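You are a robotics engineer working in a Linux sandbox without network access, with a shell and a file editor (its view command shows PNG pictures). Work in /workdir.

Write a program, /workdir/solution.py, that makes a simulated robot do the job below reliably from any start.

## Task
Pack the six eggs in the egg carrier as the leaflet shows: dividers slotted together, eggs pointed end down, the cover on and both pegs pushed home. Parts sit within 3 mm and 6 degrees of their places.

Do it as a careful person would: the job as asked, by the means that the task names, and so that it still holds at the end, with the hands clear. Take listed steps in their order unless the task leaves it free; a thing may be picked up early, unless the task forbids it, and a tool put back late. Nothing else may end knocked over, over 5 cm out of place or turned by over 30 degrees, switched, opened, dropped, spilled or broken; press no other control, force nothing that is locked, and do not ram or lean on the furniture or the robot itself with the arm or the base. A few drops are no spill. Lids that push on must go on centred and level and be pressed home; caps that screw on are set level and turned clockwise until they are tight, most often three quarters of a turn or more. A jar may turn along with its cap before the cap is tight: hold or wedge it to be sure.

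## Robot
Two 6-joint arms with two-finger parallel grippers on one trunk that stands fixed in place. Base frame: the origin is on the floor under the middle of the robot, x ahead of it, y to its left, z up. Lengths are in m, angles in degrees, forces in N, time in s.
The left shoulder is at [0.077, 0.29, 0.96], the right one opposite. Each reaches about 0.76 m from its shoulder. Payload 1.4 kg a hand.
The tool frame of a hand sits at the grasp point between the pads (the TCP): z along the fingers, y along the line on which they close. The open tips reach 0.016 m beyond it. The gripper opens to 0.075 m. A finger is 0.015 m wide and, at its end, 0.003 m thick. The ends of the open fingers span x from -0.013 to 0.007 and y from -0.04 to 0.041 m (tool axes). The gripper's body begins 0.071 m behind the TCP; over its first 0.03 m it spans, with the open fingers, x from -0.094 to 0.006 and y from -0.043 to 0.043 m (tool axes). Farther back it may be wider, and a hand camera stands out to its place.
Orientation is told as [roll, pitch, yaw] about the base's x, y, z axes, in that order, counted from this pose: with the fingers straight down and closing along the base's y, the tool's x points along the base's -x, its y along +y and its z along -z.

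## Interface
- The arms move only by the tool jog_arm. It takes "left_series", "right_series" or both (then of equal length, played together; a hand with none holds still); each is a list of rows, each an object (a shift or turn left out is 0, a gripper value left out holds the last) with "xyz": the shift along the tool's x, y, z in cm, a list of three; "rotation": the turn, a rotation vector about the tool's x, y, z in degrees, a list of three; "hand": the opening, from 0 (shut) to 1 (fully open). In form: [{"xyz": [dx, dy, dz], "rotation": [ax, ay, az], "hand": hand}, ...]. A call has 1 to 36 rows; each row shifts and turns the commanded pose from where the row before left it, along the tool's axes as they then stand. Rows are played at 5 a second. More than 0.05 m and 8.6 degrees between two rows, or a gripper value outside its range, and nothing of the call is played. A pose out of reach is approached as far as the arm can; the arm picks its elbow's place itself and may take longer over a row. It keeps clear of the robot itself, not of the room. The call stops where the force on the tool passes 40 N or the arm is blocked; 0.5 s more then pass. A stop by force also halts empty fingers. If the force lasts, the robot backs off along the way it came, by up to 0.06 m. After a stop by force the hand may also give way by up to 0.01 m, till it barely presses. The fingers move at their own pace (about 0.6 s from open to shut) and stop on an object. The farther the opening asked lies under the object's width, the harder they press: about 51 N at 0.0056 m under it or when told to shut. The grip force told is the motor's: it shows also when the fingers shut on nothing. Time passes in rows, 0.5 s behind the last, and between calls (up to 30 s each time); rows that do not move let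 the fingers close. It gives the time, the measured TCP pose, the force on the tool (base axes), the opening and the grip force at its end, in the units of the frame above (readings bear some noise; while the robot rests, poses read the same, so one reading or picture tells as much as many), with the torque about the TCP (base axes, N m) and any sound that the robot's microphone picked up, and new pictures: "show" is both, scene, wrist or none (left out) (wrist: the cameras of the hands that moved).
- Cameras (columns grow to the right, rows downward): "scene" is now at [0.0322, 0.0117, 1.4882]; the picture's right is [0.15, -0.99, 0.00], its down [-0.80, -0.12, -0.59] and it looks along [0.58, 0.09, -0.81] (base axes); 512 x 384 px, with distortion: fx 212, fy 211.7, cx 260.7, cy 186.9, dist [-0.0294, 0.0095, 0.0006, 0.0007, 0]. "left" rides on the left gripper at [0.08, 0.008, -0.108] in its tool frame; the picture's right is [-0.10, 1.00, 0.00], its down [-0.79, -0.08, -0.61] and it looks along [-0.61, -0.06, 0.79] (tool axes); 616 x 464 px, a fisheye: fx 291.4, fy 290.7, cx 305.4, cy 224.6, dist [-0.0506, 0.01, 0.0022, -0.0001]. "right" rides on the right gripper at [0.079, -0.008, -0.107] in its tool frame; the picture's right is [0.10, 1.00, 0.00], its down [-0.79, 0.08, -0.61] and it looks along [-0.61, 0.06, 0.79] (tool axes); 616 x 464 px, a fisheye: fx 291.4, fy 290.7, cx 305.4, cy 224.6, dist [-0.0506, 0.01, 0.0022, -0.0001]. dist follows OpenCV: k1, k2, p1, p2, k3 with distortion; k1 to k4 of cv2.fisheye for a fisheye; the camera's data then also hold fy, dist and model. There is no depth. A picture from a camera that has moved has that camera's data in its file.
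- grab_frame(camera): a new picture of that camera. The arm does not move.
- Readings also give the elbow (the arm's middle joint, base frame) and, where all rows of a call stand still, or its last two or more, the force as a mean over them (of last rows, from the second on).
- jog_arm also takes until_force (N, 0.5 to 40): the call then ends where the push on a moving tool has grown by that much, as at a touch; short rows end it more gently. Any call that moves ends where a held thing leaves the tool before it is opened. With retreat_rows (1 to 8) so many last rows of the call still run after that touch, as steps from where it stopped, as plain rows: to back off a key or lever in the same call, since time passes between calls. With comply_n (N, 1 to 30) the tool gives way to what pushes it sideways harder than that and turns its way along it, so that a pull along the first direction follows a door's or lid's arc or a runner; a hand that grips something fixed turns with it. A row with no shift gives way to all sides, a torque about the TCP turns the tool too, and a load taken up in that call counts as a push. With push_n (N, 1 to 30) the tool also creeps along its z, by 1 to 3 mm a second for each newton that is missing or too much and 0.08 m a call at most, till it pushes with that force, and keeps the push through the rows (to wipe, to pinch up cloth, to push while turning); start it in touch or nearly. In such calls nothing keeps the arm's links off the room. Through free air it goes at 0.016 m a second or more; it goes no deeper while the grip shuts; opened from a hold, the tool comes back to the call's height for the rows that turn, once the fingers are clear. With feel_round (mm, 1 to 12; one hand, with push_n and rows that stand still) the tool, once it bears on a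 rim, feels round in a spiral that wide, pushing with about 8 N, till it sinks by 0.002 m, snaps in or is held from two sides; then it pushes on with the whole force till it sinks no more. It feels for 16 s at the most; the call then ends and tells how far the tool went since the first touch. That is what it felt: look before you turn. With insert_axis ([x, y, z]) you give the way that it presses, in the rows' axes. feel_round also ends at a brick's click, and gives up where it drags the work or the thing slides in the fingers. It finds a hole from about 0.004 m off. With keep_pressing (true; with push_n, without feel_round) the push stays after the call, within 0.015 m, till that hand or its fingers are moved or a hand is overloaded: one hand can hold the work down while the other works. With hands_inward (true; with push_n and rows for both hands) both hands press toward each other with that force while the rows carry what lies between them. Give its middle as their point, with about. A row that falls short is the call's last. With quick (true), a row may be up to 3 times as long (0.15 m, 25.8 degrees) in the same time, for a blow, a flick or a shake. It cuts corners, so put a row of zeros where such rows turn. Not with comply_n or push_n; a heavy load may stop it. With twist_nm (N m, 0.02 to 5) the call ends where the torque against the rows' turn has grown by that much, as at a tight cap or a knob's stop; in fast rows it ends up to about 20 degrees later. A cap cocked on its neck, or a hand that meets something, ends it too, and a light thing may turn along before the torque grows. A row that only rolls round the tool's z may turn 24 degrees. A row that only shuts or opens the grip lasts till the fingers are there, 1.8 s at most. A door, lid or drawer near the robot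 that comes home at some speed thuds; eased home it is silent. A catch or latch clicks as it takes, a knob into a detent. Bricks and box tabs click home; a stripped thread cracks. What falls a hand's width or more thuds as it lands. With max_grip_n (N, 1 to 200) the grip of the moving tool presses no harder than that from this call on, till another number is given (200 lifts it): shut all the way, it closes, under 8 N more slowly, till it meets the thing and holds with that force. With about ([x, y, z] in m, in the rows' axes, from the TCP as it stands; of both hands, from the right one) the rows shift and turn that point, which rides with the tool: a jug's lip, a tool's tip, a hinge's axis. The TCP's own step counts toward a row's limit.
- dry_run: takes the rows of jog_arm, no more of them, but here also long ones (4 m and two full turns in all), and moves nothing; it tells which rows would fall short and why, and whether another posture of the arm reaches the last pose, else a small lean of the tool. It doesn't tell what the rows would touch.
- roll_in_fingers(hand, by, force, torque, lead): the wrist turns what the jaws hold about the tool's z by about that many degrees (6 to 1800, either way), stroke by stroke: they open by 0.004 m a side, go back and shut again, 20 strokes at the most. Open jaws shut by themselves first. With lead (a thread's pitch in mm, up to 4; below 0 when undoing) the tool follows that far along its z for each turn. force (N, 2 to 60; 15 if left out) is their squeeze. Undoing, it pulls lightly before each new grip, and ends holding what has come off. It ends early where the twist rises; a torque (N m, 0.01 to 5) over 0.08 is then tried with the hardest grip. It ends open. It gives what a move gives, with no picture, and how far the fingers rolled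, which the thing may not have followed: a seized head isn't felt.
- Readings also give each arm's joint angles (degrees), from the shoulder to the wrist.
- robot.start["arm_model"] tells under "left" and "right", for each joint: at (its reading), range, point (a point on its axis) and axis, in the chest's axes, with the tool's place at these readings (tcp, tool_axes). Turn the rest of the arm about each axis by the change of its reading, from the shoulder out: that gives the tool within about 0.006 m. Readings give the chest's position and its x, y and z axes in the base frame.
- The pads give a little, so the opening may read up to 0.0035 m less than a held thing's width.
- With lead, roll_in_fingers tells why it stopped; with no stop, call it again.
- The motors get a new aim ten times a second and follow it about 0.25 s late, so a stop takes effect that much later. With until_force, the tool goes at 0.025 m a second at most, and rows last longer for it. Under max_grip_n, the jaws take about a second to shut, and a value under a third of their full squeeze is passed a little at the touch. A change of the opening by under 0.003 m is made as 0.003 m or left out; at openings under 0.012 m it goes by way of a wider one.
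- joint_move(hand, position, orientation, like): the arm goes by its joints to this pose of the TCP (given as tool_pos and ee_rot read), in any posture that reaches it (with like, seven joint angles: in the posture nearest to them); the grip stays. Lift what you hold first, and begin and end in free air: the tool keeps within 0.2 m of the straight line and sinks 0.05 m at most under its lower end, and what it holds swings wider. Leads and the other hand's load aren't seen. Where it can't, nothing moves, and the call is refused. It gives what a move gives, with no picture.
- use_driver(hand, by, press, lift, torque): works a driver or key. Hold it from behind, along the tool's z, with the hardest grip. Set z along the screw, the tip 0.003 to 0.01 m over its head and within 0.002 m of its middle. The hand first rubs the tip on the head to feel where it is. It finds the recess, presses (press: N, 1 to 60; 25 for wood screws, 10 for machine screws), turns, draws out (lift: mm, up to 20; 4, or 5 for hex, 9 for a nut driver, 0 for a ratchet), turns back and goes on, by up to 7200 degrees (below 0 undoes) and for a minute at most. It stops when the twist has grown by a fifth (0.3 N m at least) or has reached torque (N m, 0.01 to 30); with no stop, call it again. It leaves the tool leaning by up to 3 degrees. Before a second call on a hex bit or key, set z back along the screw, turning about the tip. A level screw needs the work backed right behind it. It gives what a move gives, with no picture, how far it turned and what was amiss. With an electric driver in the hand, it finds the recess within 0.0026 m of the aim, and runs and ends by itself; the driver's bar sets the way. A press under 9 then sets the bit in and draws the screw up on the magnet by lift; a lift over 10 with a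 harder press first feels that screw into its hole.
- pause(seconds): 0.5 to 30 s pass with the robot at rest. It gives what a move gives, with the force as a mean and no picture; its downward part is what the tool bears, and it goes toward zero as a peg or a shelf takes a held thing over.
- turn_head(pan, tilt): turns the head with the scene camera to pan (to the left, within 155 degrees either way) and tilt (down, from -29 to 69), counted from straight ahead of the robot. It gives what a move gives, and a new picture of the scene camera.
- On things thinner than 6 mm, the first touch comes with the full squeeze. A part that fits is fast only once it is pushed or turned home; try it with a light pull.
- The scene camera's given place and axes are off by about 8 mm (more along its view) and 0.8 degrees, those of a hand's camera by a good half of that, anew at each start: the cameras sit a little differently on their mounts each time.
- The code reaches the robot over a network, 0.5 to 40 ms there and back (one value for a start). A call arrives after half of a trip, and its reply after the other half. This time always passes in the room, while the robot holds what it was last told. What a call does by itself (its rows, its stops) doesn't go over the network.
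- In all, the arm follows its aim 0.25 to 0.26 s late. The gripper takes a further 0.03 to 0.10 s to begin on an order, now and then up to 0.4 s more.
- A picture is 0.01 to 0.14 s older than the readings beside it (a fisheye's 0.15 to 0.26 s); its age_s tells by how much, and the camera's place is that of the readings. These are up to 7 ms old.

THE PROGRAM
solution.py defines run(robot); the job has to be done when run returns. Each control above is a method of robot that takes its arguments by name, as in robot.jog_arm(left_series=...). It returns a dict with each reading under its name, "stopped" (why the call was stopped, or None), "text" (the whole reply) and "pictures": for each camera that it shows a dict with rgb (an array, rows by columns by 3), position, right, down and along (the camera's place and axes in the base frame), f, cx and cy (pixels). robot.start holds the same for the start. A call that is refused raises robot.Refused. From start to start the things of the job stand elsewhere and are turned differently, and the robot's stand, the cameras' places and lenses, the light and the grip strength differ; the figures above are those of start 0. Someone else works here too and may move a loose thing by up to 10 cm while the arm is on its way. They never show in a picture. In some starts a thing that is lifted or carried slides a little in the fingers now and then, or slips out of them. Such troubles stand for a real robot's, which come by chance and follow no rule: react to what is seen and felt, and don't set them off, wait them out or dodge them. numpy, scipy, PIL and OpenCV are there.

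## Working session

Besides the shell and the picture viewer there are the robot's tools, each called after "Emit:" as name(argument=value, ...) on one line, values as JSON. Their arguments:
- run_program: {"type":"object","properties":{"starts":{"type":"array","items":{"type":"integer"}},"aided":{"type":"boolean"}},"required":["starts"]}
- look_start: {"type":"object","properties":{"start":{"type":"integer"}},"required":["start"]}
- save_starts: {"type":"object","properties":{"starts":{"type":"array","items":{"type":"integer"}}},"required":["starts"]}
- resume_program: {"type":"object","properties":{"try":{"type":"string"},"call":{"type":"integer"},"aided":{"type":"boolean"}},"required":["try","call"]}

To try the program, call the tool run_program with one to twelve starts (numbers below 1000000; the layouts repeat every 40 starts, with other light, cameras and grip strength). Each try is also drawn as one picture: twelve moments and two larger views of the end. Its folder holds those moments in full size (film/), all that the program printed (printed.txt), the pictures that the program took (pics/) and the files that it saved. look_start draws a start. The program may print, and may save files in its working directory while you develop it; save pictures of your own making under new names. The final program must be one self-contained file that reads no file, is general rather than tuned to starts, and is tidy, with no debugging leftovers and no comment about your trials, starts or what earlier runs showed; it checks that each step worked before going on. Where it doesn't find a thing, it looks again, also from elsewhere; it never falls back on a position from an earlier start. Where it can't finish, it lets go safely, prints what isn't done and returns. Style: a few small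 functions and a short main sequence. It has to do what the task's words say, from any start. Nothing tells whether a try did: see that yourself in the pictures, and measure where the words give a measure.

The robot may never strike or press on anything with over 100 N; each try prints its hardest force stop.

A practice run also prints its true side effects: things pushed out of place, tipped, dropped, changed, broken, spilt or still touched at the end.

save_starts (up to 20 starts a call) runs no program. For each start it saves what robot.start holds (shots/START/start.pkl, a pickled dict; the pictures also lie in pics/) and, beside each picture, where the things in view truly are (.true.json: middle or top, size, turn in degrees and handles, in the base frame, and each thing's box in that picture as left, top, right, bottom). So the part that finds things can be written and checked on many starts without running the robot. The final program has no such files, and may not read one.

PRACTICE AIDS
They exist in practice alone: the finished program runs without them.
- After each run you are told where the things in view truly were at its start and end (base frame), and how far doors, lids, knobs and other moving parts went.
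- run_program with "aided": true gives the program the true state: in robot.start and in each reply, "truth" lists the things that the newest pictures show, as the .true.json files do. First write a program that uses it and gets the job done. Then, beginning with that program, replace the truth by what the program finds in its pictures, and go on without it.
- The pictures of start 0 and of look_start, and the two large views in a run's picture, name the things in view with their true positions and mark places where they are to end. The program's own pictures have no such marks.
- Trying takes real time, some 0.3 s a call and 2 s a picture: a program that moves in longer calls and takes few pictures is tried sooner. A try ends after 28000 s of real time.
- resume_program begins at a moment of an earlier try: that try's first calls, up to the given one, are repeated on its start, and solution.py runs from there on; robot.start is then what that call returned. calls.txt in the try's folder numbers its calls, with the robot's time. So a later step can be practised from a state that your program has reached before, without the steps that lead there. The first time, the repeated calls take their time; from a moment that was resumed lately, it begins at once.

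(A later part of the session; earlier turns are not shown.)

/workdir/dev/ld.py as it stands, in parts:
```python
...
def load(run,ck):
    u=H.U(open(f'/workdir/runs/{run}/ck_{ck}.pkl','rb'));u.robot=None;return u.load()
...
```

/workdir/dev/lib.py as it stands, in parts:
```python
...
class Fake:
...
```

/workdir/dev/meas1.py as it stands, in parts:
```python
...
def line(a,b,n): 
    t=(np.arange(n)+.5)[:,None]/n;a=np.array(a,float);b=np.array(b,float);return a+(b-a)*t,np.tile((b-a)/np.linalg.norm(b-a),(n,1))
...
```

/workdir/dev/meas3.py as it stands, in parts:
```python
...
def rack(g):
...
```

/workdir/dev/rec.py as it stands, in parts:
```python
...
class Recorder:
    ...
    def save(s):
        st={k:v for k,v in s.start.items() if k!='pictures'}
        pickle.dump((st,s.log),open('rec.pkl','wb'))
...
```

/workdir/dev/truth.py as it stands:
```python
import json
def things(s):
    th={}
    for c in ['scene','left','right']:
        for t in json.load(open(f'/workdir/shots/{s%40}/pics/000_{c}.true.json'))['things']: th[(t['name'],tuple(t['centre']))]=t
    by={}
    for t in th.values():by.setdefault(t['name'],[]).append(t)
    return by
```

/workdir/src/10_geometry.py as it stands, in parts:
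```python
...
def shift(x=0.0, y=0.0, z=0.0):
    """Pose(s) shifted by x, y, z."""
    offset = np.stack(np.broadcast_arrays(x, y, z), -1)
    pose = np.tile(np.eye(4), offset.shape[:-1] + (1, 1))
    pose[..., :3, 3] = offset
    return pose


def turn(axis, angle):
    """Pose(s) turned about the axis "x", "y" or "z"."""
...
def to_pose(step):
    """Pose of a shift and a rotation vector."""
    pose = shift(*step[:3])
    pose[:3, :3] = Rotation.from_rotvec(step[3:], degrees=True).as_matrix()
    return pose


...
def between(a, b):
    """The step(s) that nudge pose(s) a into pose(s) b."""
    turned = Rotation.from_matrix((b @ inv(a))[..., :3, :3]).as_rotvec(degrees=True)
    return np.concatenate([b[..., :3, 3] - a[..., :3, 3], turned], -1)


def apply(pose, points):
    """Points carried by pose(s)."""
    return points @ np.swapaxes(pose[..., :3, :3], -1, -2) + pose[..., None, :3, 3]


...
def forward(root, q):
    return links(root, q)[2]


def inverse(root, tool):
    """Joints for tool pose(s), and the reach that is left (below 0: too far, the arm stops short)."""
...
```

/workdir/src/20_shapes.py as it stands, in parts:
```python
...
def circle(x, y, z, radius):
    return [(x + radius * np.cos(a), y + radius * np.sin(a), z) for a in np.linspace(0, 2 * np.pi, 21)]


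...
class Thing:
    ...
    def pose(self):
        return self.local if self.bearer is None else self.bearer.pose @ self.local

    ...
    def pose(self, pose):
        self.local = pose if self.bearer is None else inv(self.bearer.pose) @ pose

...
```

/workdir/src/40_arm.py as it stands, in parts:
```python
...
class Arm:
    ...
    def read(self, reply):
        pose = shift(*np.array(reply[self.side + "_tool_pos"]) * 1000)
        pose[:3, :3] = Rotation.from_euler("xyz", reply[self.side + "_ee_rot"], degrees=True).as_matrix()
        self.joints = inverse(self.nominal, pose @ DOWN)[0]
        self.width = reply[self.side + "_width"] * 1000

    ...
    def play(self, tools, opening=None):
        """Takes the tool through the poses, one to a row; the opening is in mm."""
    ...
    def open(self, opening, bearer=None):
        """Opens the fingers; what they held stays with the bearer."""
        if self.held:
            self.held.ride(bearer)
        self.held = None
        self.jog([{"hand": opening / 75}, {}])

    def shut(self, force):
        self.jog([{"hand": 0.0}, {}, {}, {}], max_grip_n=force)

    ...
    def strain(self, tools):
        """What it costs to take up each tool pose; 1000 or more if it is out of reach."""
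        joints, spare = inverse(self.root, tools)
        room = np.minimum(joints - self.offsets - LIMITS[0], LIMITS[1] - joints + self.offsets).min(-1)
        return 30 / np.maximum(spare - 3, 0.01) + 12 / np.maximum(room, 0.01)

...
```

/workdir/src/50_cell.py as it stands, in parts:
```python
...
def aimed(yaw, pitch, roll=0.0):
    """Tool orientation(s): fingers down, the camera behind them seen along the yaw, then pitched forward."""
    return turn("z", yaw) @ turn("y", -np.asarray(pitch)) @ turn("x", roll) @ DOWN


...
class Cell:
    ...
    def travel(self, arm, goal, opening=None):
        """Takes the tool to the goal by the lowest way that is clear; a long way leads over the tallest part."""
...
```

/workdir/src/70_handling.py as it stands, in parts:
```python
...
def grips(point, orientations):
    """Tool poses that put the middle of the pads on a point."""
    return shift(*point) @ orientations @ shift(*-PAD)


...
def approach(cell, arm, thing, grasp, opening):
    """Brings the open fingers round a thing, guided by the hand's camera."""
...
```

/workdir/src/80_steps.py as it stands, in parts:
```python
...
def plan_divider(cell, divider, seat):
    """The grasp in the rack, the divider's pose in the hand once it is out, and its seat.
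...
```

Emit:
resume_program(try="019_start4", call=349, aided=true)

```text
start 4: the program ran to its end; ended at 403 s after 48 calls; force stops 0; side effects: none; picture: runs/026_start4/film.png
truly, at the start (base frame, m): egg carrier middle [0.553, 0.156, 0.791], turned -52.0 degrees; long divider middle [0.56, 0.44, 0.76], turned -90.0 degrees; short divider middle [0.61, 0.44, 0.76], turned -90.0 degrees; short divider middle [0.66, 0.44, 0.76], turned -90.0 degrees; brown egg middle [0.397, -0.075, 0.774], turned -90.0 degrees; brown egg middle [0.472, -0.075, 0.774], turned -90.0 degrees; brown egg middle [0.397, -0.15, 0.774], turned -90.0 degrees; brown egg middle [0.472, -0.15, 0.774], turned -90.0 degrees; brown egg middle [0.397, -0.225, 0.774], turned -90.0 degrees; brown egg middle [0.472, -0.225, 0.774], turned -90.0 degrees; carrier cover middle [0.411, 0.432, 0.768], turned 85.0 degrees; locking peg middle [0.653, -0.041, 0.75], turned -86.0 degrees; locking peg middle [0.614, -0.177, 0.75], turned -70.0 degrees
truly, at the end (base frame, m): egg carrier middle [0.399, 0.084, 0.791], turned -90.0 degrees; long divider middle [0.399, 0.085, 0.772], turned 90.0 degrees; short divider middle [0.399, 0.054, 0.772], turned 0.0 degrees; short divider middle [0.661, 0.44, 0.76], turned -90.0 degrees; brown egg middle [0.397, -0.075, 0.774], turned -90.0 degrees; brown egg middle [0.472, -0.075, 0.774], turned -90.0 degrees; brown egg middle [0.397, -0.15, 0.774], turned -90.0 degrees; brown egg middle [0.472, -0.15, 0.774], turned -90.0 degrees; brown egg middle [0.397, -0.225, 0.774], turned -90.0 degrees; brown egg middle [0.472, -0.225, 0.774], turned -90.0 degrees; carrier cover middle [0.411, 0.432, 0.768], turned 85.0 degrees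; locking peg middle [0.653, -0.041, 0.75], turned -86.0 degrees; locking peg middle [0.614, -0.177, 0.75], turned -70.0 degrees; leaflet middle [0.85, 0.144, 0.873], turned -86.0 degrees; stoneware crock middle [0.9, 0.66, 0.8], turned -99.0 degrees
15 22 0 18 14 roll 23.0 strain 3.2 [[-0.3, 0.95, -0.04], [0.86, 0.3, 0.41], [0.4, 0.09, -0.91]] gap 4
open [ 8.3  3.3 18.3] t 0 y -90.0 z 20 w 29.8 g 0 [-1.8 -0.9 -3.9] [ 2. -0.  3.]
shut [ 8.6  3.1 17.7] t 10 y -90.0 z 20 w 14.5 g 12 [-2.3 -1.  -4.4] [ 2. -0.  3.]
up [  9.5 -13.2  61.3] t 0 y -90.0 z 20 w 0.2 g 0 [ 0.7 -0.5 46.5] [ 2. -0.  3.]
cpu 1
```

Emit:
resume_program(try="019_start4", call=349, aided=true)

```text
start 4: the program ran to its end; ended at 399 s after 47 calls; force stops 0; side effects: market short is still touched; picture: runs/027_start4/film.png
truly, at the start (base frame, m): egg carrier middle [0.553, 0.156, 0.791], turned -52.0 degrees; long divider middle [0.56, 0.44, 0.76], turned -90.0 degrees; short divider middle [0.61, 0.44, 0.76], turned -90.0 degrees; short divider middle [0.66, 0.44, 0.76], turned -90.0 degrees; brown egg middle [0.397, -0.075, 0.774], turned -90.0 degrees; brown egg middle [0.472, -0.075, 0.774], turned -90.0 degrees; brown egg middle [0.397, -0.15, 0.774], turned -90.0 degrees; brown egg middle [0.472, -0.15, 0.774], turned -90.0 degrees; brown egg middle [0.397, -0.225, 0.774], turned -90.0 degrees; brown egg middle [0.472, -0.225, 0.774], turned -90.0 degrees; carrier cover middle [0.411, 0.432, 0.768], turned 85.0 degrees; locking peg middle [0.653, -0.041, 0.75], turned -86.0 degrees; locking peg middle [0.614, -0.177, 0.75], turned -70.0 degrees
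truly, at the end (base frame, m): egg carrier middle [0.399, 0.084, 0.791], turned -90.0 degrees; long divider middle [0.399, 0.085, 0.772], turned 90.0 degrees; short divider middle [0.399, 0.054, 0.772], turned 0.0 degrees; short divider middle [0.658, 0.433, 0.779], turned -90.0 degrees; brown egg middle [0.397, -0.075, 0.774], turned -90.0 degrees; brown egg middle [0.472, -0.075, 0.774], turned -90.0 degrees; brown egg middle [0.397, -0.15, 0.774], turned -90.0 degrees; brown egg middle [0.472, -0.15, 0.774], turned -90.0 degrees; brown egg middle [0.397, -0.225, 0.774], turned -90.0 degrees; brown egg middle [0.472, -0.225, 0.774], turned -90.0 degrees; carrier cover middle [0.411, 0.432, 0.768], turned 85.0 degrees; locking peg middle [0.653, -0.041, 0.75], turned -86.0 degrees; locking peg middle [0.614, -0.177, 0.75], turned -70.0 degrees; stoneware crock middle [0.9, 0.66, 0.8], turned -99.0 degrees; leaflet middle [0.85, 0.144, 0.873], turned -86.0 degrees
15 22 25 18 14 roll -16.0 strain 3.2 [[-0.22, -0.86, -0.46], [-0.89, 0.37, -0.27], [0.41, 0.35, -0.84]] gap 8
open [18.6 -5.8 12.8] t 0 y -90.0 z 20 w 29.8 g 0 [-0.8  1.2 -1. ] [ 1. -1.  1.]
shut [20.7 -4.8 14.6] t 10 y -90.0 z 20 w 8.0 g 27 [-1.3  2.   1.7] [ 1. -1.  1.]
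up [22.  -2.8 26.6] t 28 y -90.0 z 39 w 4.8 g 10 [-3.  -9.6 30.1] [ 1. -1.  1.]
cpu 1
```

```bash
cd /workdir; cat > dev/sysid.py <<'E'
from lib import *
def data(run,side):
    st,log=pickle.load(open(f'/workdir/runs/{run}/rec.pkl','rb'));arm=Arm(Fake(st),side);cmd=arm.command;out=[];q=arm.joints;c=q
    for i,(n,k,d) in enumerate(log):
        if side+'_width' not in d:continue
        arm.read(d);rows=k.get(side+'_series') if n=='jog_arm' else None
        for r in rows or []:cmd=cmd@to_pose(np.r_[np.array(r.get('xyz',[0,0,0]))*10,r.get('rotation',[0,0,0])])
        if d['stopped'] and rows:cmd=forward(arm.nominal,arm.joints)
        c2=inverse(arm.nominal,cmd)[0];out.append(dict(i=i+1,n=len(rows or []),c0=c,c=c2,q0=q,q=arm.joints,w=arm.width,g=d[side+'_grip_force'],t=d['time_s'],F=d[side+'_force']));q,c=arm.joints,c2
    return out
if __name__=='__main__':
    D=data(sys.argv[1],sys.argv[2])
    for d in D:
        if int(sys.argv[3])<=d['i']<=int(sys.argv[4]):print(d['i'],d['n'],'dc',d['c']-d['c0'],'dq',d['q']-d['q0'],'r',d['c']-d['q'])
E
python3 dev/sysid.py 019_start4 left 350 387;python3 dev/sysid.py 019_start4 left 216 245
```

```text
350 0 dc [0. 0. 0. 0. 0. 0.] dq [ 0.02 -0.14  0.19 -0.18 -0.03 -0.02] r [-0.07 -0.09 -1.28  1.07 -0.19 -0.05]
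351 23 dc [  40.29    6.94   -6.23  -27.88   -1.63 -129.68] dq [  40.05    5.85   -6.36  -27.48   -1.68 -129.48] r [ 0.17  1.01 -1.15  0.67 -0.14 -0.25]
352 0 dc [0. 0. 0. 0. 0. 0.] dq [ 0.07 -0.07  0.16 -0.18 -0.    0.04] r [ 0.11  1.08 -1.31  0.86 -0.14 -0.29]
354 1 dc [-0.08 -0.34  0.89 -1.07  0.14  0.28] dq [-0.08  0.1   0.38 -0.7   0.09  0.04] r [ 0.1   0.64 -0.79  0.49 -0.1  -0.05]
355 1 dc [ 0.09  1.19 -1.    0.14 -0.07 -0.05] dq [-0.03  1.02 -0.69 -0.03  0.02 -0.09] r [ 0.22  0.8  -1.1   0.66 -0.18 -0.02]
356 1 dc [ 0.13  1.03 -0.89  0.06 -0.08 -0.  ] dq [ 0.23  1.29 -1.21  0.33 -0.08 -0.11] r [ 0.12  0.54 -0.78  0.39 -0.18  0.09]
357 1 dc [-0.01  0.7  -0.44 -0.25 -0.03  0.06] dq [-0.02  0.47 -0.22 -0.15  0.02  0.01] r [ 0.13  0.77 -1.    0.28 -0.23  0.14]
358 1 dc [ 0.03  0.93 -0.69 -0.22 -0.05  0.05] dq [ 0.03  0.87 -0.38 -0.4   0.04  0.06] r [ 0.13  0.84 -1.32  0.46 -0.33  0.13]
359 1 dc [ 0.02  0.92 -0.86 -0.02 -0.08  0.  ] dq [ 0.16  0.97 -1.35  0.15 -0.51 -0.08] r [-0.01  0.78 -0.83  0.28  0.11  0.21]
360 1 dc [-0.07  0.85 -0.43 -0.16  0.25  0.05] dq [ 0.02  1.04 -0.63 -0.13  0.19  0.34] r [-0.1   0.6  -0.63  0.25  0.16 -0.07]
361 0 dc [0. 0. 0. 0. 0. 0.] dq [-0.04 -0.02 -0.07  0.09  0.02  0.04] r [-0.06  0.62 -0.56  0.16  0.15 -0.11]
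363 1 dc [ 0.06  0.93 -0.98  0.09 -0.15  0.24] dq [ 0.    0.85 -0.61  0.07 -0.05  0.01] r [ 0.    0.7  -0.93  0.17  0.05  0.11]
364 1 dc [-0.05  0.64 -0.44 -0.25  0.09 -0.1 ] dq [ 0.01  0.89 -0.92  0.03 -0.   -0.01] r [-0.05  0.44 -0.44 -0.11  0.14  0.01]
365 1 dc [-0.07  0.54 -0.2  -0.34  0.11 -0.14] dq [-0.06  0.3   0.12 -0.42 -0.02 -0.04] r [-0.06  0.69 -0.77 -0.03  0.27 -0.08]
366 1 dc [-0.05  0.86 -0.69 -0.1   0.15 -0.15] dq [-0.06  0.86 -0.52 -0.28  0.28 -0.15] r [-0.06  0.68 -0.94  0.15  0.15 -0.08]
367 1 dc [-0.03  0.81 -0.77  0.04 -0.01 -0.09] dq [-0.04  0.84 -1.01  0.26  0.03  0.03] r [-0.04  0.64 -0.69 -0.07  0.1  -0.2 ]
368 0 dc [0. 0. 0. 0. 0. 0.] dq [ 0.   -0.12  0.25 -0.23 -0.02  0.  ] r [-0.05  0.76 -0.94  0.16  0.12 -0.21]
370 1 dc [-0.13  0.38 -0.86  0.74 -0.11 -0.09] dq [ 0.08  0.19 -0.35  0.28 -0.13 -0.36] r [-0.26  0.96 -1.45  0.61  0.14  0.07]
371 1 dc [-0.13  0.18 -0.36  0.32 -0.02  0.08] dq [-0.23  0.42 -0.92  0.68  0.11  0.2 ] r [-0.16  0.71 -0.89  0.26  0.   -0.05]
372 1 dc [ 0.02 -0.11  0.27 -0.13 -0.09 -0.05] dq [ 0.01 -0.15  0.19 -0.34 -0.05  0.01] r [-0.16  0.74 -0.81  0.47 -0.04 -0.11]
373 1 dc [ 0.01 -0.01  0.13  0.09 -0.06 -0.05] dq [ 0.08  0.24 -0.52  0.48  0.04  0.01] r [-0.22  0.5  -0.16  0.08 -0.14 -0.17]
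374 1 dc [-0.04 -0.16  0.47 -0.22 -0.09 -0.06] dq [-0.08 -0.07  0.15 -0.08 -0.04 -0.11] r [-0.19  0.4   0.16 -0.06 -0.18 -0.12]
375 1 dc [ 0.01 -0.12  0.37 -0.17 -0.06  0.01] dq [-0.01  0.01  0.03 -0.04  0.    0.01] r [-0.16  0.27  0.5  -0.19 -0.24 -0.12]
376 1 dc [ 0.02 -0.13  0.35 -0.14 -0.06  0.01] dq [-0.02 -0.39  0.83 -0.65  0.07 -0.01] r [-0.13  0.54  0.02  0.32 -0.37 -0.1 ]
377 0 dc [0. 0. 0. 0. 0. 0.] dq [ 0.    0.01  0.01 -0.01  0.    0.  ] r [-0.13  0.53  0.02  0.33 -0.37 -0.1 ]
379 1 dc [-0.14  1.01 -1.93  1.66  0.01  0.01] dq [-0.01  0.79 -1.72  1.44 -0.05 -0.08] r [-0.26  0.74 -0.2   0.55 -0.32 -0.02]
380 1 dc [-0.07  0.18 -0.22  0.25 -0.    0.06] dq [ 0.   -0.14  0.25 -0.21 -0.02  0.  ] r [-0.33  1.07 -0.66  1.01 -0.31  0.05]
381 1 dc [-0.07  0.28 -0.39  0.39  0.01  0.06] dq [-0.05 -0.1   0.21 -0.14  0.2  -0.02] r [-0.35  1.45 -1.27  1.55 -0.51  0.13]
382 1 dc [-0.04  0.36 -0.55  0.49 -0.13  0.07] dq [-0.01  0.59 -1.32  1.04 -0.04  0.03] r [-0.38  1.21 -0.5   1.   -0.59  0.17]
383 1 dc [-0.03 -0.05  0.34 -0.19 -0.1   0.05] dq [-0.04 -0.06  0.19 -0.14  0.11 -0.  ] r [-0.37  1.22 -0.34  0.95 -0.8   0.23]
384 1 dc [-0.01 -0.01  0.22 -0.1  -0.17  0.05] dq [ 0.02 -0.01  0.06 -0.04 -0.1   0.02] r [-0.4   1.22 -0.19  0.9  -0.86  0.26]
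385 1 dc [-0.02 -0.08  0.13  0.05 -0.1   0.04] dq [-0.   -0.33  0.62 -0.49 -0.03  0.01] r [-0.42  1.47 -0.68  1.44 -0.94  0.29]
386 0 dc [0. 0. 0. 0. 0. 0.] dq [-0.    0.14 -0.26  0.22  0.02 -0.  ] r [-0.41  1.34 -0.42  1.21 -0.95  0.29]
216 0 dc [0. 0. 0. 0. 0. 0.] dq [-0.02  0.01 -0.09  0.07  0.    0.02] r [-0.14 -0.22 -0.9   0.93  0.16 -0.08]
217 19 dc [ 39.92  33.07 -54.11  20.56  14.06 -41.42] dq [ 39.81  32.79 -55.47  21.77  13.93 -41.52] r [-0.03  0.06  0.46 -0.28  0.29  0.02]
218 0 dc [0. 0. 0. 0. 0. 0.] dq [-0.08  0.11  0.02  0.06  0.05  0.07] r [ 0.04 -0.05  0.44 -0.34  0.25 -0.05]
220 1 dc [-0.04  0.07  0.58 -0.88 -0.21  0.06] dq [-0.05  0.01  0.31 -0.42 -0.03 -0.04] r [ 0.06  0.    0.71 -0.8   0.06  0.06]
221 1 dc [ 0.04  0.07  1.37 -1.68  0.07  0.05] dq [ 0.06 -0.14  2.31 -2.46 -0.06 -0.04] r [ 0.04  0.21 -0.24 -0.02  0.2   0.15]
222 1 dc [ 0.01  0.21  0.46 -0.84  0.14  0.09] dq [ 0.17  0.02  1.08 -1.27  0.33  0.28] r [-0.12  0.4  -0.87  0.4  -0.   -0.04]
223 1 dc [-0.1   0.27  0.29 -0.75 -0.05 -0.09] dq [-0.27  0.3  -0.36 -0.05  0.08 -0.04] r [ 0.06  0.37 -0.22 -0.3  -0.13 -0.09]
224 1 dc [ 0.09  0.18  1.01 -1.43 -0.08 -0.06] dq [-0.02  0.23  1.65 -2.29  0.05  0.12] r [ 0.17  0.32 -0.85  0.56 -0.27 -0.27]
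225 1 dc [ 0.11  0.14  0.41 -0.65 -0.09 -0.13] dq [ 0.19  0.12 -0.15 -0.07 -0.03 -0.08] r [ 0.09  0.34 -0.29 -0.02 -0.33 -0.31]
226 1 dc [-0.01  0.19  0.94 -1.29 -0.05 -0.06] dq [-0.01  0.42  0.12 -0.74 -0.03  0.02] r [ 0.09  0.12  0.52 -0.57 -0.35 -0.4 ]
227 1 dc [-0.01 -0.13  0.6  -0.43 -0.04 -0.08] dq [ 0.19  0.01  1.21 -1.02 -0.48 -0.5 ] r [-0.1  -0.02 -0.09  0.02  0.09  0.02]
228 1 dc [-0.13 -0.15 -0.17  0.23  0.27  0.25] dq [-0.04 -0.02  0.04  0.07  0.03  0.04] r [-0.18 -0.14 -0.31  0.18  0.34  0.24]
229 1 dc [-0.1  -0.13 -0.21  0.19  0.25  0.23] dq [-0.28 -0.06  0.28 -0.22  0.5   0.39] r [-0.   -0.21 -0.8   0.59  0.09  0.07]
230 1 dc [ 0.08 -0.09 -0.4   0.33 -0.07 -0.03] dq [ 0.29  0.13 -0.81  0.77  0.02  0.  ] r [-0.21 -0.43 -0.39  0.15  0.01  0.03]
231 1 dc [-0.11 -0.18  0.13 -0.17 -0.08 -0.04] dq [-0.23 -0.04 -0.2   0.14 -0.01  0.03] r [-0.09 -0.56 -0.06 -0.17 -0.06 -0.03]
232 0 dc [0. 0. 0. 0. 0. 0.] dq [ 0.02  0.01  0.1  -0.11 -0.   -0.02] r [-0.12 -0.57 -0.16 -0.06 -0.05 -0.01]
234 1 dc [-0.1   0.43  0.31 -0.68  0.1   0.08] dq [-0.1  -0.16  0.57 -1.02  0.02  0.1 ] r [-0.11  0.03 -0.43  0.27  0.03 -0.04]
235 1 dc [-0.03  0.46  0.59 -0.95 -0.02 -0.04] dq [ 0.1  -0.03  1.37 -1.34 -0.02 -0.1 ] r [-0.24  0.51 -1.21  0.66  0.02  0.03]
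236 1 dc [-0.13  0.66 -0.   -0.68 -0.02  0.04] dq [-0.15  0.39 -0.36 -0.25  0.09  0.14] r [-0.22  0.78 -0.86  0.24 -0.09 -0.07]
237 1 dc [-0.07  0.59  0.51 -1.1  -0.08 -0.04] dq [ 0.01  0.71  0.35 -1.13 -0.16 -0.19] r [-0.31  0.66 -0.7   0.26 -0.01  0.07]
238 1 dc [-0.12  0.32  0.57 -0.96  0.01  0.09] dq [-0.22  0.45  0.3  -0.67  0.12 -0.01] r [-0.21  0.54 -0.43 -0.03 -0.11  0.17]
239 1 dc [ 0.04 -0.08  0.23 -0.21 -0.06  0.09] dq [-0.02 -0.13  0.25 -0.51 -0.06  0.04] r [-0.15  0.59 -0.45  0.27 -0.11  0.23]
240 1 dc [ 0.06  0.01  0.06  0.12 -0.02  0.07] dq [-0.02 -0.19  0.51 -0.44  0.11  0.1 ] r [-0.07  0.8  -0.9   0.83 -0.24  0.19]
241 1 dc [ 0.07  0.14 -0.28  0.41 -0.09 -0.  ] dq [ 0.15  0.49 -0.88  0.92 -0.14 -0.13] r [-0.15  0.45 -0.3   0.32 -0.18  0.32]
242 1 dc [-0.03 -0.19  0.31 -0.19  0.01  0.09] dq [-0.14 -0.1   0.05  0.02  0.13  0.12] r [-0.04  0.36 -0.05  0.1  -0.3   0.29]
243 1 dc [ 0.06 -0.12  0.27 -0.21 -0.07  0.01] dq [ 0.11  0.05  0.01 -0.01 -0.33  0.36] r [-0.08  0.19  0.21 -0.09 -0.05 -0.07]
244 1 dc [-0.01 -0.15  0.25 -0.19  0.14 -0.22] dq [ 0.07 -0.07  0.89 -0.71  0.02 -0.49] r [-0.17  0.11 -0.42  0.43  0.08  0.19]
245 0 dc [0. 0. 0. 0. 0. 0.] dq [-0.05 -0.01  0.07 -0.06  0.01  0.05] r [-0.11  0.12 -0.49  0.49  0.07  0.14]
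```

```bash
cd /workdir; cat > dev/a4.py <<'E'
from lib import *
st,log=pickle.load(open(f'/workdir/runs/019_start4/rec.pkl','rb'));arm=Arm(Fake(st),'left')
for i,(n,k,d) in enumerate(log):
    if 'left_width' in d and 366<=i+1<=387:
        arm.read(d);print(i+1,n[:5],arm.joints,d['left_joint angles'],d['left_tool_pos'],d['left_ee_rot'],d['left_elbow'])
print(log[375][2]['text'])
E
python3 dev/a4.py
```

```text
366 jog_a [  9.16  70.16  44.77  43.45  -3.62 -98.53] [-9.2, 70.3, 0.0, 44.6, 43.6, 86.4, -98.5] [0.6583, 0.4298, 0.7773] [21.9, -0.2, -90.1] [0.3249, 0.343, 1.0489]
367 jog_a [  9.12  71.    43.76  43.72  -3.59 -98.49] [-9.1, 71.0, 0.0, 43.8, 43.6, 86.4, -98.5] [0.6594, 0.4296, 0.7742] [21.8, -0.2, -90.1] [0.3262, 0.3428, 1.0462]
368 pause [  9.12  70.89  44.01  43.49  -3.61 -98.49] [-9.1, 71.0, 0.0, 43.8, 43.6, 86.4, -98.5] [0.6595, 0.4296, 0.7743] [21.9, -0.2, -90.1] [0.3262, 0.3428, 1.0462]
370 jog_a [  9.2   71.08  43.66  43.77  -3.74 -98.85] [-9.2, 71.1, 0.0, 43.6, 43.8, 86.2, -98.8] [0.6596, 0.4301, 0.774] [21.8, -0.2, -90.4] [0.3261, 0.343, 1.045]
371 jog_a [  8.98  71.5   42.74  44.45  -3.62 -98.66] [-9.0, 71.5, 0.0, 42.9, 44.3, 86.4, -98.7] [0.6602, 0.4281, 0.774] [21.6, -0.2, -90.4] [0.3271, 0.342, 1.0439]
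372 jog_a [  8.98  71.35  42.93  44.11  -3.67 -98.65] [-9.0, 71.4, 0.0, 42.9, 44.1, 86.4, -98.7] [0.6611, 0.4282, 0.7749] [21.9, -0.2, -90.4] [0.3271, 0.342, 1.0439]
373 jog_a [  9.06  71.59  42.41  44.59  -3.63 -98.64] [-9.1, 71.6, 0.0, 42.4, 44.5, 86.3, -98.6] [0.6607, 0.4291, 0.7748] [21.7, -0.2, -90.3] [0.3271, 0.3429, 1.0429]
374 jog_a [  8.98  71.52  42.56  44.51  -3.68 -98.75] [-9.0, 71.6, 0.0, 42.5, 44.5, 86.3, -98.8] [0.6608, 0.4281, 0.7747] [21.7, -0.2, -90.5] [0.3269, 0.342, 1.0429]
375 jog_a [  8.97  71.53  42.59  44.47  -3.67 -98.74] [-9.0, 71.6, 0.0, 42.5, 44.5, 86.3, -98.8] [0.6608, 0.428, 0.7745] [21.7, -0.2, -90.5] [0.3269, 0.342, 1.0429]
376 jog_a [  8.96  71.14  43.42  43.82  -3.6  -98.75] [-9.0, 71.3, 0.0, 43.2, 44.0, 86.3, -98.8] [0.6607, 0.428, 0.7747] [21.9, -0.1, -90.5] [0.327, 0.3421, 1.0449]
377 pause [  8.96  71.15  43.43  43.81  -3.6  -98.75] [-9.0, 71.3, 0.0, 43.2, 44.0, 86.3, -98.8] [0.6607, 0.428, 0.7746] [21.9, -0.1, -90.5] [0.327, 0.3421, 1.0449]
379 jog_a [  8.94  71.94  41.71  45.25  -3.65 -98.82] [-8.9, 72.0, 0.0, 41.7, 45.2, 86.3, -98.9] [0.6607, 0.4277, 0.7743] [21.4, -0.2, -90.6] [0.3278, 0.3419, 1.0421]
380 jog_a [  8.94  71.8   41.96  45.04  -3.67 -98.82] [-8.9, 71.8, 0.0, 42.0, 45.0, 86.4, -98.9] [0.6608, 0.4277, 0.7746] [21.5, -0.2, -90.6] [0.3278, 0.3419, 1.0421]
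381 jog_a [  8.89  71.7   42.17  44.9   -3.46 -98.84] [-8.9, 71.8, 0.0, 42.0, 45.0, 86.5, -98.9] [0.6607, 0.4277, 0.7747] [21.5, 0.0, -90.6] [0.3278, 0.3419, 1.0421]
382 jog_a [  8.88  72.3   40.85  45.93  -3.51 -98.81] [-8.9, 72.3, 0.0, 40.9, 45.8, 86.5, -98.8] [0.6609, 0.4275, 0.7747] [21.2, -0.1, -90.6] [0.3279, 0.342, 1.0401]
383 jog_a [  8.84  72.24  41.04  45.79  -3.4  -98.81] [-8.8, 72.4, 0.0, 40.9, 45.8, 86.6, -98.8] [0.6608, 0.4274, 0.7745] [21.2, 0.0, -90.6] [0.3279, 0.342, 1.0401]
384 jog_a [  8.86  72.23  41.1   45.75  -3.5  -98.8 ] [-8.9, 72.3, 0.0, 41.1, 45.7, 86.5, -98.8] [0.6607, 0.4273, 0.7742] [21.2, -0.1, -90.6] [0.3279, 0.342, 1.0401]
385 jog_a [  8.86  71.9   41.73  45.26  -3.53 -98.78] [-8.8, 72.0, 0.0, 41.5, 45.4, 86.5, -98.8] [0.6608, 0.4272, 0.7747] [21.4, -0.1, -90.6] [0.3281, 0.3419, 1.041]
386 pause [  8.86  72.03  41.46  45.48  -3.51 -98.79] [-8.8, 72.1, 0.0, 41.5, 45.4, 86.5, -98.8] [0.6607, 0.4272, 0.7745] [21.3, -0.1, -90.6] [0.3281, 0.3419, 1.041]Traceback (most recent call last):
  File "/workdir/dev/a4.py", line 6, in <module>
    print(log[375][2]['text'])
          ~~~~~~~~~~~^^^^^^^^
KeyError: 'text'
```

```bash
cd /workdir; cat dev/plot.py; cat > dev/sysid2.py <<'E'
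from lib import *
def data(run,side):
    st,log=pickle.load(open(f'/workdir/runs/{run}/rec.pkl','rb'));arm=Arm(Fake(st),side);cmd=arm.command;out=[];q=c=arm.joints
    for i,(n,k,d) in enumerate(log):
        if side+'_width' not in d:continue
        arm.read(d);rows=k.get(side+'_series') if n=='jog_arm' else None
        for r in rows or []:cmd=cmd@to_pose(np.r_[np.array(r.get('xyz',[0,0,0]))*10,r.get('rotation',[0,0,0])])
        if d['stopped'] and rows:cmd=forward(arm.nominal,arm.joints)
        J=d[side+'_joint angles'];g=1 if side=='left' else -1
        q2=np.array([-J[0]*g,J[1],J[3],J[4],J[5]-90,J[6]])
        q2[0]*=np.sign(q2[0]*arm.joints[0]) or 1;q2[4]=arm.joints[4];q2[5]=arm.joints[5];q2[0]=arm.joints[0]
        c2=inverse(arm.nominal,cmd)[0];out.append(dict(i=i+1,n=len(rows or []),c0=c,c=c2,q0=q,q=q2,ik=arm.joints,g=d[side+'_grip_force'],t=d['time_s']));q,c=q2,c2
    return out
def feats(q):
    s,e,p=np.radians(q[:,1:4]).T
    return np.c_[np.ones(len(q)),np.sin(s),np.cos(s),np.sin(s+e),np.cos(s+e),np.sin(s+e+p),np.cos(s+e+p)]
if __name__=='__main__':
    im=np.full((4*250,6*300,3),255,np.uint8)
    for row,(run,side) in enumerate((('019_start1','left'),('019_start1','right'),('019_start2','right'),('019_start3','right'))):
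        D=[d for d in data(run,side) if d['n']==1];A={k:np.array([d[k] for d in D]) for k in D[0]};print(len(D),(A['ik']-A['q']).mean(0),(A['ik']-A['q']).std(0))
        F=feats(A['q']);r=A['c']-A['q'];b=F@np.linalg.lstsq(F,r,rcond=1e-2)[0];print('  r',r.mean(0),r.std(0),(r-b).std(0))
        e=A['c']-A['q0']-b;dq=A['q']-A['q0']
        for j in range(6):
            cx,cy=150+300*j,125+250*row;cv2.line(im,(cx-140,cy),(cx+140,cy),(200,200,200));cv2.line(im,(cx,cy-120),(cx,cy+120),(200,200,200));cv2.line(im,(cx-120,cy+120),(cx+120,cy-120),(255,180,180))
            for x,y in zip(e[:,j],dq[:,j]):
                if abs(x)<1.45 and abs(y)<1.2:cv2.circle(im,(int(cx+100*x),int(cy-100*y+np.random.randn())),1,(0,0,160),-1)
    Image.fromarray(im).save('/workdir/pics/m.png')
E
python3 dev/sysid2.py
```

```text
import numpy as np,cv2
COL=[(255,60,60),(60,200,60),(80,120,255),(255,200,0),(255,0,255),(0,220,220),(200,200,200),(255,140,0)]
def scatter(groups,xr,yr,size=560):
    im=np.full((size,size,3),25,np.uint8)
    X=lambda x:int((x-xr[0])/(xr[1]-xr[0])*size);Y=lambda y:int(size-(y-yr[0])/(yr[1]-yr[0])*size)
    for t in np.arange(-4,4,.2):
        cv2.line(im,(X(t),0),(X(t),size),(60,60,60));cv2.line(im,(0,Y(t)),(size,Y(t)),(60,60,60))
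        cv2.putText(im,'%.1f'%t,(X(t)+2,size-4),0,.35,(200,200,200));cv2.putText(im,'%.1f'%t,(2,Y(t)-2),0,.35,(200,200,200))
    for i,(k,v) in enumerate(groups.items()):
        for x,y in v:cv2.circle(im,(X(x),Y(y)),2,COL[i%8],-1)
        cv2.putText(im,k,(size-130,15+15*i),0,.45,COL[i%8])
    return im
819 [ 0.   -0.02 -0.02  0.03  0.    0.  ] [0.   0.05 0.07 0.06 0.   0.  ]
  r [ 0.1   0.17 -0.52  0.41  0.14 -0.05] [0.21 0.59 0.53 0.63 0.4  0.32] [0.17 0.59 0.49 0.61 0.38 0.29]
275 [ 0.   -0.03  0.02  0.01  0.    0.  ] [0.   0.05 0.09 0.07 0.   0.  ]
  r [-0.05 -0.03  0.01 -0.15  0.02  0.04] [0.13 0.41 0.36 0.36 0.19 0.13] [0.13 0.37 0.33 0.35 0.19 0.13]
306 [ 0.   -0.02 -0.01  0.04  0.    0.  ] [0.   0.05 0.07 0.07 0.   0.  ]
  r [ 0.12 -0.03  0.19 -0.22 -0.04 -0.17] [0.12 0.32 0.35 0.41 0.25 0.17] [0.12 0.32 0.35 0.41 0.24 0.17]
315 [ 0.   -0.03 -0.01  0.05  0.    0.  ] [0.   0.04 0.06 0.06 0.   0.  ]
  r [-0.06 -0.27  0.22  0.02 -0.04  0.12] [0.22 0.31 0.28 0.31 0.22 0.25] [0.19 0.3  0.26 0.29 0.2  0.22]
```

View /workdir/pics/m.png

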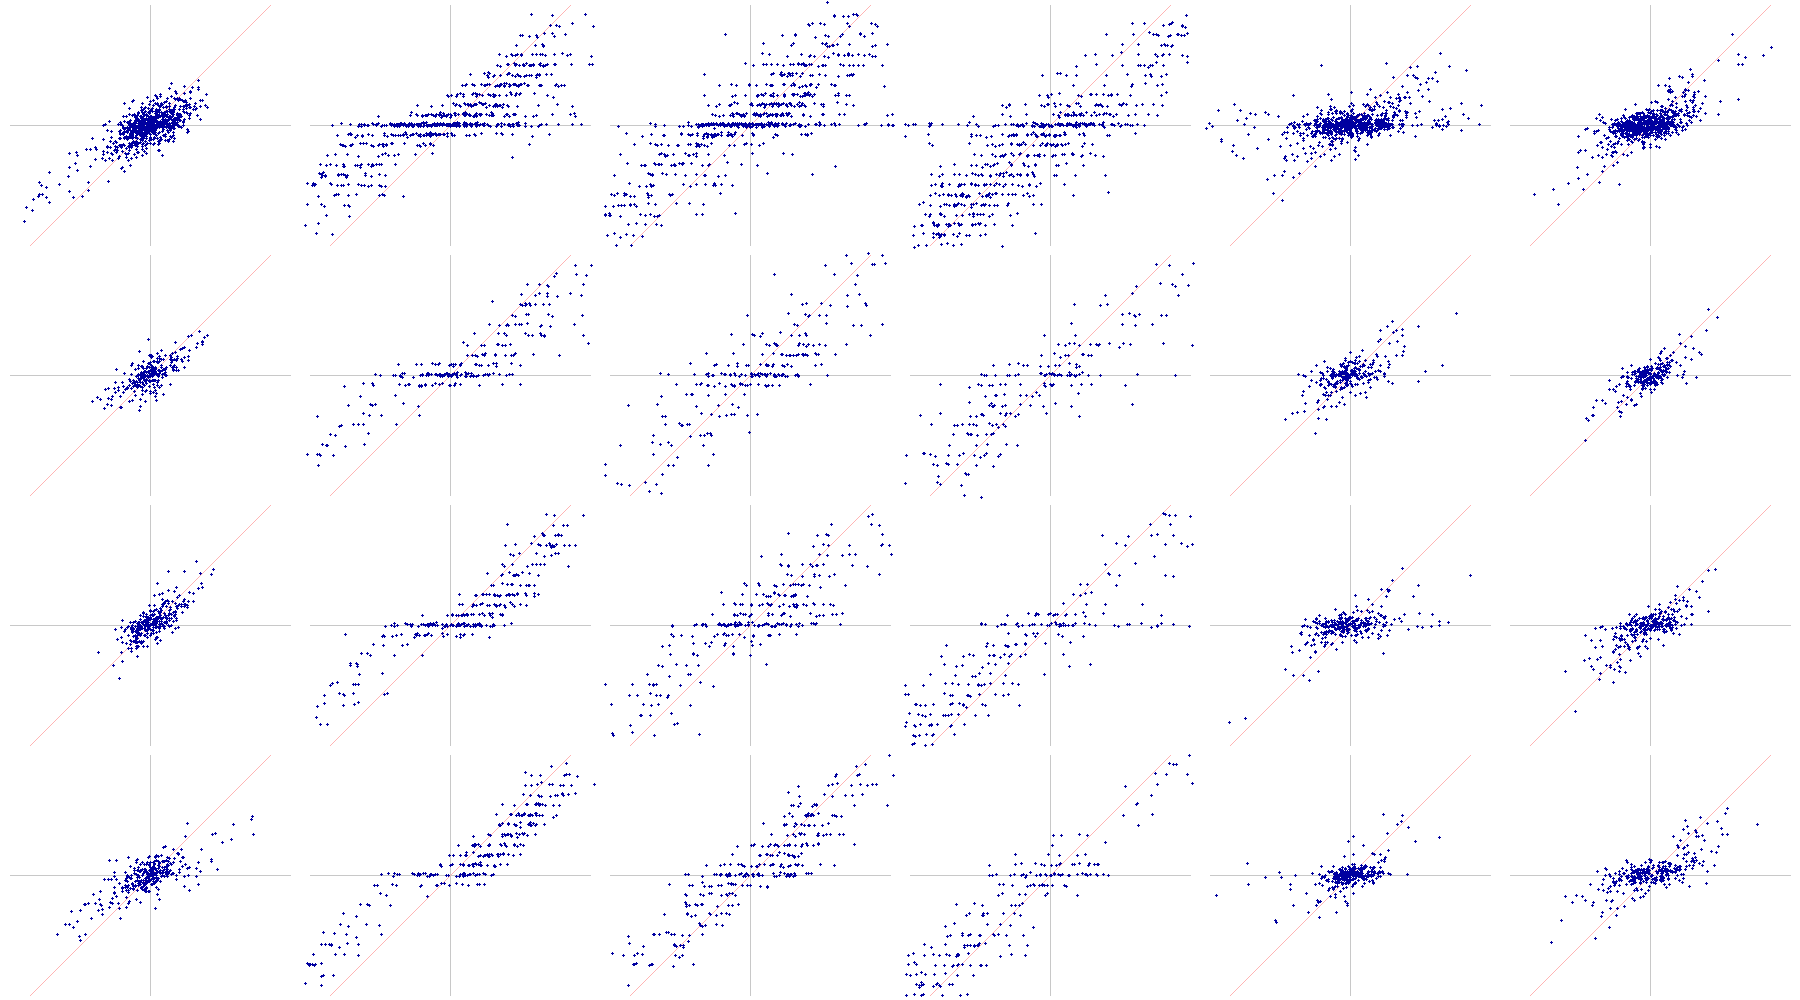

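```bash
cd /workdir; cat > dev/job_div.py <<'E'
import lib,harness as H,json
from lib import *
def body(robot,cell):
    Q=json.load(open('/workdir/dev/queue.json'));mode,w,z,roll,aside,push=Q.pop(0);json.dump(Q,open('/workdir/dev/queue.json','w'))
    d=cell.dividers[2];arm=cell.left;g0,_,_=plan_divider(cell,d,DIVIDER_SEATS[2])
    yaw=0 if g0[0,0]<0 else 180
    g=min((turn('z',yaw)@grips((aside,0,z),aimed(0,0,s*roll)) for s in(1,-1)),key=lambda g:arm.strain(d.pose@g))
    print(mode,w,z,roll,aside,push)
    approach(cell,arm,d,g,16);goal=d.pose@g
    def T(s):
        r=robot.grab_frame(camera='left');t=max((t for t in r['truth'] if 'short' in t['name']),key=lambda t:t['centre'][0]);p=robot.pause(seconds=.5);arm.read(p)
        print(s,apply(inv(arm.pose),np.array([t['centre']])*1000)[0].round(1),'t',t['tilt'],'y',t['yaw'],'at',np.array(t['centre'])*1000-(0,0,740),'w %.1f g %.0f'%(p['left_width']*1000,p['left_grip_force']),between(goal,arm.pose)[:3].round(1),arm.lead[:3].round())
    T('open');arm.jog([{'hand':w/75},{},{}],max_grip_n=15);T('wedge')
    slot=cell.rack.pose[:3,0]*np.sign(cell.rack.pose[:3,0]@(arm.root-d.middle))
    arm.lead[0]+=push
    for a in(0,50):
        arm.play([shift(*slot*far)@goal for far in range(a+5,a+51,5)]);T('slid')
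    arm.shut(12);T('shut')
    arm.play([shift(*slot*far)@goal for far in range(105,150,5)]);T('out')
    arm.play([shift(*slot*145)@shift(z=lift)@goal for lift in range(5,40,5)]);T('up')
E
echo '[["v1",5.5,23,20,14,7],["v1",4.5,23,20,14,12]]' > dev/queue.json
```

```text
(no output)
```

Emit:
resume_program(try="019_start4", call=349, aided=true)

```text
start 4: the program ran to its end; ended at 404 s after 50 calls; force stops 0; side effects: none; picture: runs/028_start4/film.png
truly, at the start (base frame, m): egg carrier middle [0.553, 0.156, 0.791], turned -52.0 degrees; long divider middle [0.56, 0.44, 0.76], turned -90.0 degrees; short divider middle [0.61, 0.44, 0.76], turned -90.0 degrees; short divider middle [0.66, 0.44, 0.76], turned -90.0 degrees; brown egg middle [0.397, -0.075, 0.774], turned -90.0 degrees; brown egg middle [0.472, -0.075, 0.774], turned -90.0 degrees; brown egg middle [0.397, -0.15, 0.774], turned -90.0 degrees; brown egg middle [0.472, -0.15, 0.774], turned -90.0 degrees; brown egg middle [0.397, -0.225, 0.774], turned -90.0 degrees; brown egg middle [0.472, -0.225, 0.774], turned -90.0 degrees; carrier cover middle [0.411, 0.432, 0.768], turned 85.0 degrees; locking peg middle [0.653, -0.041, 0.75], turned -86.0 degrees; locking peg middle [0.614, -0.177, 0.75], turned -70.0 degrees
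truly, at the end (base frame, m): egg carrier middle [0.399, 0.084, 0.791], turned -90.0 degrees; long divider middle [0.399, 0.085, 0.772], turned 90.0 degrees; short divider middle [0.399, 0.054, 0.772], turned 0.0 degrees; short divider middle [0.66, 0.382, 0.758], turned -91.0 degrees; brown egg middle [0.397, -0.075, 0.774], turned -90.0 degrees; brown egg middle [0.472, -0.075, 0.774], turned -90.0 degrees; brown egg middle [0.397, -0.15, 0.774], turned -90.0 degrees; brown egg middle [0.472, -0.15, 0.774], turned -90.0 degrees; brown egg middle [0.397, -0.225, 0.774], turned -90.0 degrees; brown egg middle [0.472, -0.225, 0.774], turned -90.0 degrees; carrier cover middle [0.411, 0.432, 0.768], turned 85.0 degrees; locking peg middle [0.653, -0.041, 0.75], turned -86.0 degrees; locking peg middle [0.614, -0.177, 0.75], turned -70.0 degrees; leaflet middle [0.85, 0.144, 0.873], turned -86.0 degrees; stoneware crock middle [0.9, 0.66, 0.8], turned -99.0 degrees
v1 5.5 23 20 14 7
open [ 9.6 -6.  20.9] t 0 y -90.0 at [660. 440.  20.] w 16.8 g 0 [0.1 0.6 0.3] [ 2. -2.  2.]
wedge [ 9.1 -5.7 23.6] t 6 y -90.0 at [661. 440.  20.] w 5.5 g 0 [-0.1  1.   2.7] [ 2. -2.  2.]
slid [15.7 -5.4 22.8] t 10 y -90.0 at [662. 410.  21.] w 5.7 g 2 [  1.7 -36.4   2.3] [ 9. -2.  2.]
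slid [47.4 -6.4 23.7] t 13 y -90.0 at [662. 383.  19.] w 5.5 g 1 [  2.6 -94.6   0.9] [ 9. -2.  2.]
shut [47.5 -4.8 23.6] t 7 y -89.0 at [660. 383.  19.] w 2.1 g 13 [ -0.7 -94.9  -0. ] [ 9. -2.  2.]
EXC Failed('the left arm was stopped: stopped in row 8 (left hand): the held thing left the tool; the commanded pose is now the measured one')
cpu 2
```

```bash
cd /workdir; cat > dev/job_div.py <<'E'
import lib,harness as H,json
from lib import *
def body(robot,cell):
    Q=json.load(open('/workdir/dev/queue.json'));force,z,roll,aside,ang=Q.pop(0);json.dump(Q,open('/workdir/dev/queue.json','w'))
    d=cell.dividers[2];arm=cell.left;g0,_,_=plan_divider(cell,d,DIVIDER_SEATS[2])
    yaw=0 if g0[0,0]<0 else 180
    g=min((turn('z',yaw)@turn('x',s*8.)@grips((aside,0,z),aimed(0,0,s*(roll-8))) for s in(1,-1)),key=lambda g:arm.strain(d.pose@g))
    print(force,z,roll,aside,ang)
    approach(cell,arm,d,g,26);goal=d.pose@g
    def T(s):
        r=robot.grab_frame(camera='left');t=max((t for t in r['truth'] if 'short' in t['name']),key=lambda t:t['centre'][0]);p=robot.pause(seconds=.5);arm.read(p)
        print(s,apply(inv(arm.pose),np.array([t['centre']])*1000)[0].round(1),'t',t['tilt'],'y',t['yaw'],'at',np.array(t['centre'])*1000-(0,0,740),'w %.1f g %.0f'%(p['left_width']*1000,p['left_grip_force']),between(goal,arm.pose).round(),arm.lead[:3].round())
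    arm.shut(force);T('shut');start=arm.pose
    s=np.sign((g@shift(*PAD))[0,3]);hinge=d.pose@shift(-s*45.)
    for a0,a1 in((0,15),(15,27),(27,ang)):
        W=[hinge@turn('y',-s*a)@inv(hinge)@start for a in np.arange(a0+3,a1+1,3.)];arm.play(W);goal=W[-1];T('a%d %.0f'%(a1,arm.strain(goal)))
    for a in(0,24):
        arm.play([shift(z=lift+a)@W[-1] for lift in range(4,25,4)]);goal=shift(z=24.+a)@W[-1];T('up')
    arm.shut(40);goal=shift(z=80.)@start@turn('x',0.);goal[:3,:3]=aimed(-90. if start[1,0]>0 else 90.,0)[:3,:3];goal[0,3]=540;cell.travel(arm,goal);T('level')
E
echo '[[10,22,20,14,39],[10,22,20,30,39]]' > dev/queue.json
```

```text
(no output)
```

Emit:
resume_program(try="019_start4", call=349, aided=true)

```text
start 4: the program ran to its end; ended at 398 s after 44 calls; force stops 0; side effects: none; picture: runs/029_start4/film.png
truly, at the start (base frame, m): egg carrier middle [0.553, 0.156, 0.791], turned -52.0 degrees; long divider middle [0.56, 0.44, 0.76], turned -90.0 degrees; short divider middle [0.61, 0.44, 0.76], turned -90.0 degrees; short divider middle [0.66, 0.44, 0.76], turned -90.0 degrees; brown egg middle [0.397, -0.075, 0.774], turned -90.0 degrees; brown egg middle [0.472, -0.075, 0.774], turned -90.0 degrees; brown egg middle [0.397, -0.15, 0.774], turned -90.0 degrees; brown egg middle [0.472, -0.15, 0.774], turned -90.0 degrees; brown egg middle [0.397, -0.225, 0.774], turned -90.0 degrees; brown egg middle [0.472, -0.225, 0.774], turned -90.0 degrees; carrier cover middle [0.411, 0.432, 0.768], turned 85.0 degrees; locking peg middle [0.653, -0.041, 0.75], turned -86.0 degrees; locking peg middle [0.614, -0.177, 0.75], turned -70.0 degrees
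truly, at the end (base frame, m): egg carrier middle [0.399, 0.084, 0.791], turned -90.0 degrees; long divider middle [0.399, 0.085, 0.772], turned 90.0 degrees; short divider middle [0.399, 0.054, 0.772], turned 0.0 degrees; short divider middle [0.641, 0.454, 0.754], turned -91.0 degrees; brown egg middle [0.397, -0.075, 0.774], turned -90.0 degrees; brown egg middle [0.472, -0.075, 0.774], turned -90.0 degrees; brown egg middle [0.397, -0.15, 0.774], turned -90.0 degrees; brown egg middle [0.472, -0.15, 0.774], turned -90.0 degrees; brown egg middle [0.397, -0.225, 0.774], turned -90.0 degrees; brown egg middle [0.472, -0.225, 0.774], turned -90.0 degrees; carrier cover middle [0.411, 0.432, 0.768], turned 85.0 degrees; locking peg middle [0.653, -0.041, 0.75], turned -86.0 degrees; locking peg middle [0.614, -0.177, 0.75], turned -70.0 degrees; stoneware crock middle [0.9, 0.66, 0.8], turned -99.0 degrees; leaflet middle [0.85, 0.144, 0.873], turned -86.0 degrees
10 22 20 14 39
shut [10.7 -3.  26.2] t 10 y -90.0 at [659. 440.  20.] w 2.3 g 13 [-2. -1.  6. -0.  0.  0.] [ 2. -2.  4.]
a15 3001 [10.8 -2.7 26.9] t 16 y -91.0 at [658. 443.  29.] w 2.3 g 14 [-2. -1. -3.  1. -2. -1.] [ 2. -2.  4.]
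a27 3001 [11.4 -1.6 28.6] t 26 y -95.0 at [655. 447.  37.] w 2.7 g 12 [-8. -3. -2.  3. -5. -1.] [ 2. -2.  4.]
a39 3001 [11.6 -0.  31.8] t 39 y -100.0 at [652. 454.  45.] w 2.7 g 12 [-16.  -3.   0.   6.  -8.  -1.] [ 2. -2.  4.]
EXC Failed('the left arm was stopped: stopped in row 5 (left hand): the held thing left the tool; the commanded pose is now the measured one')
cpu 2
```

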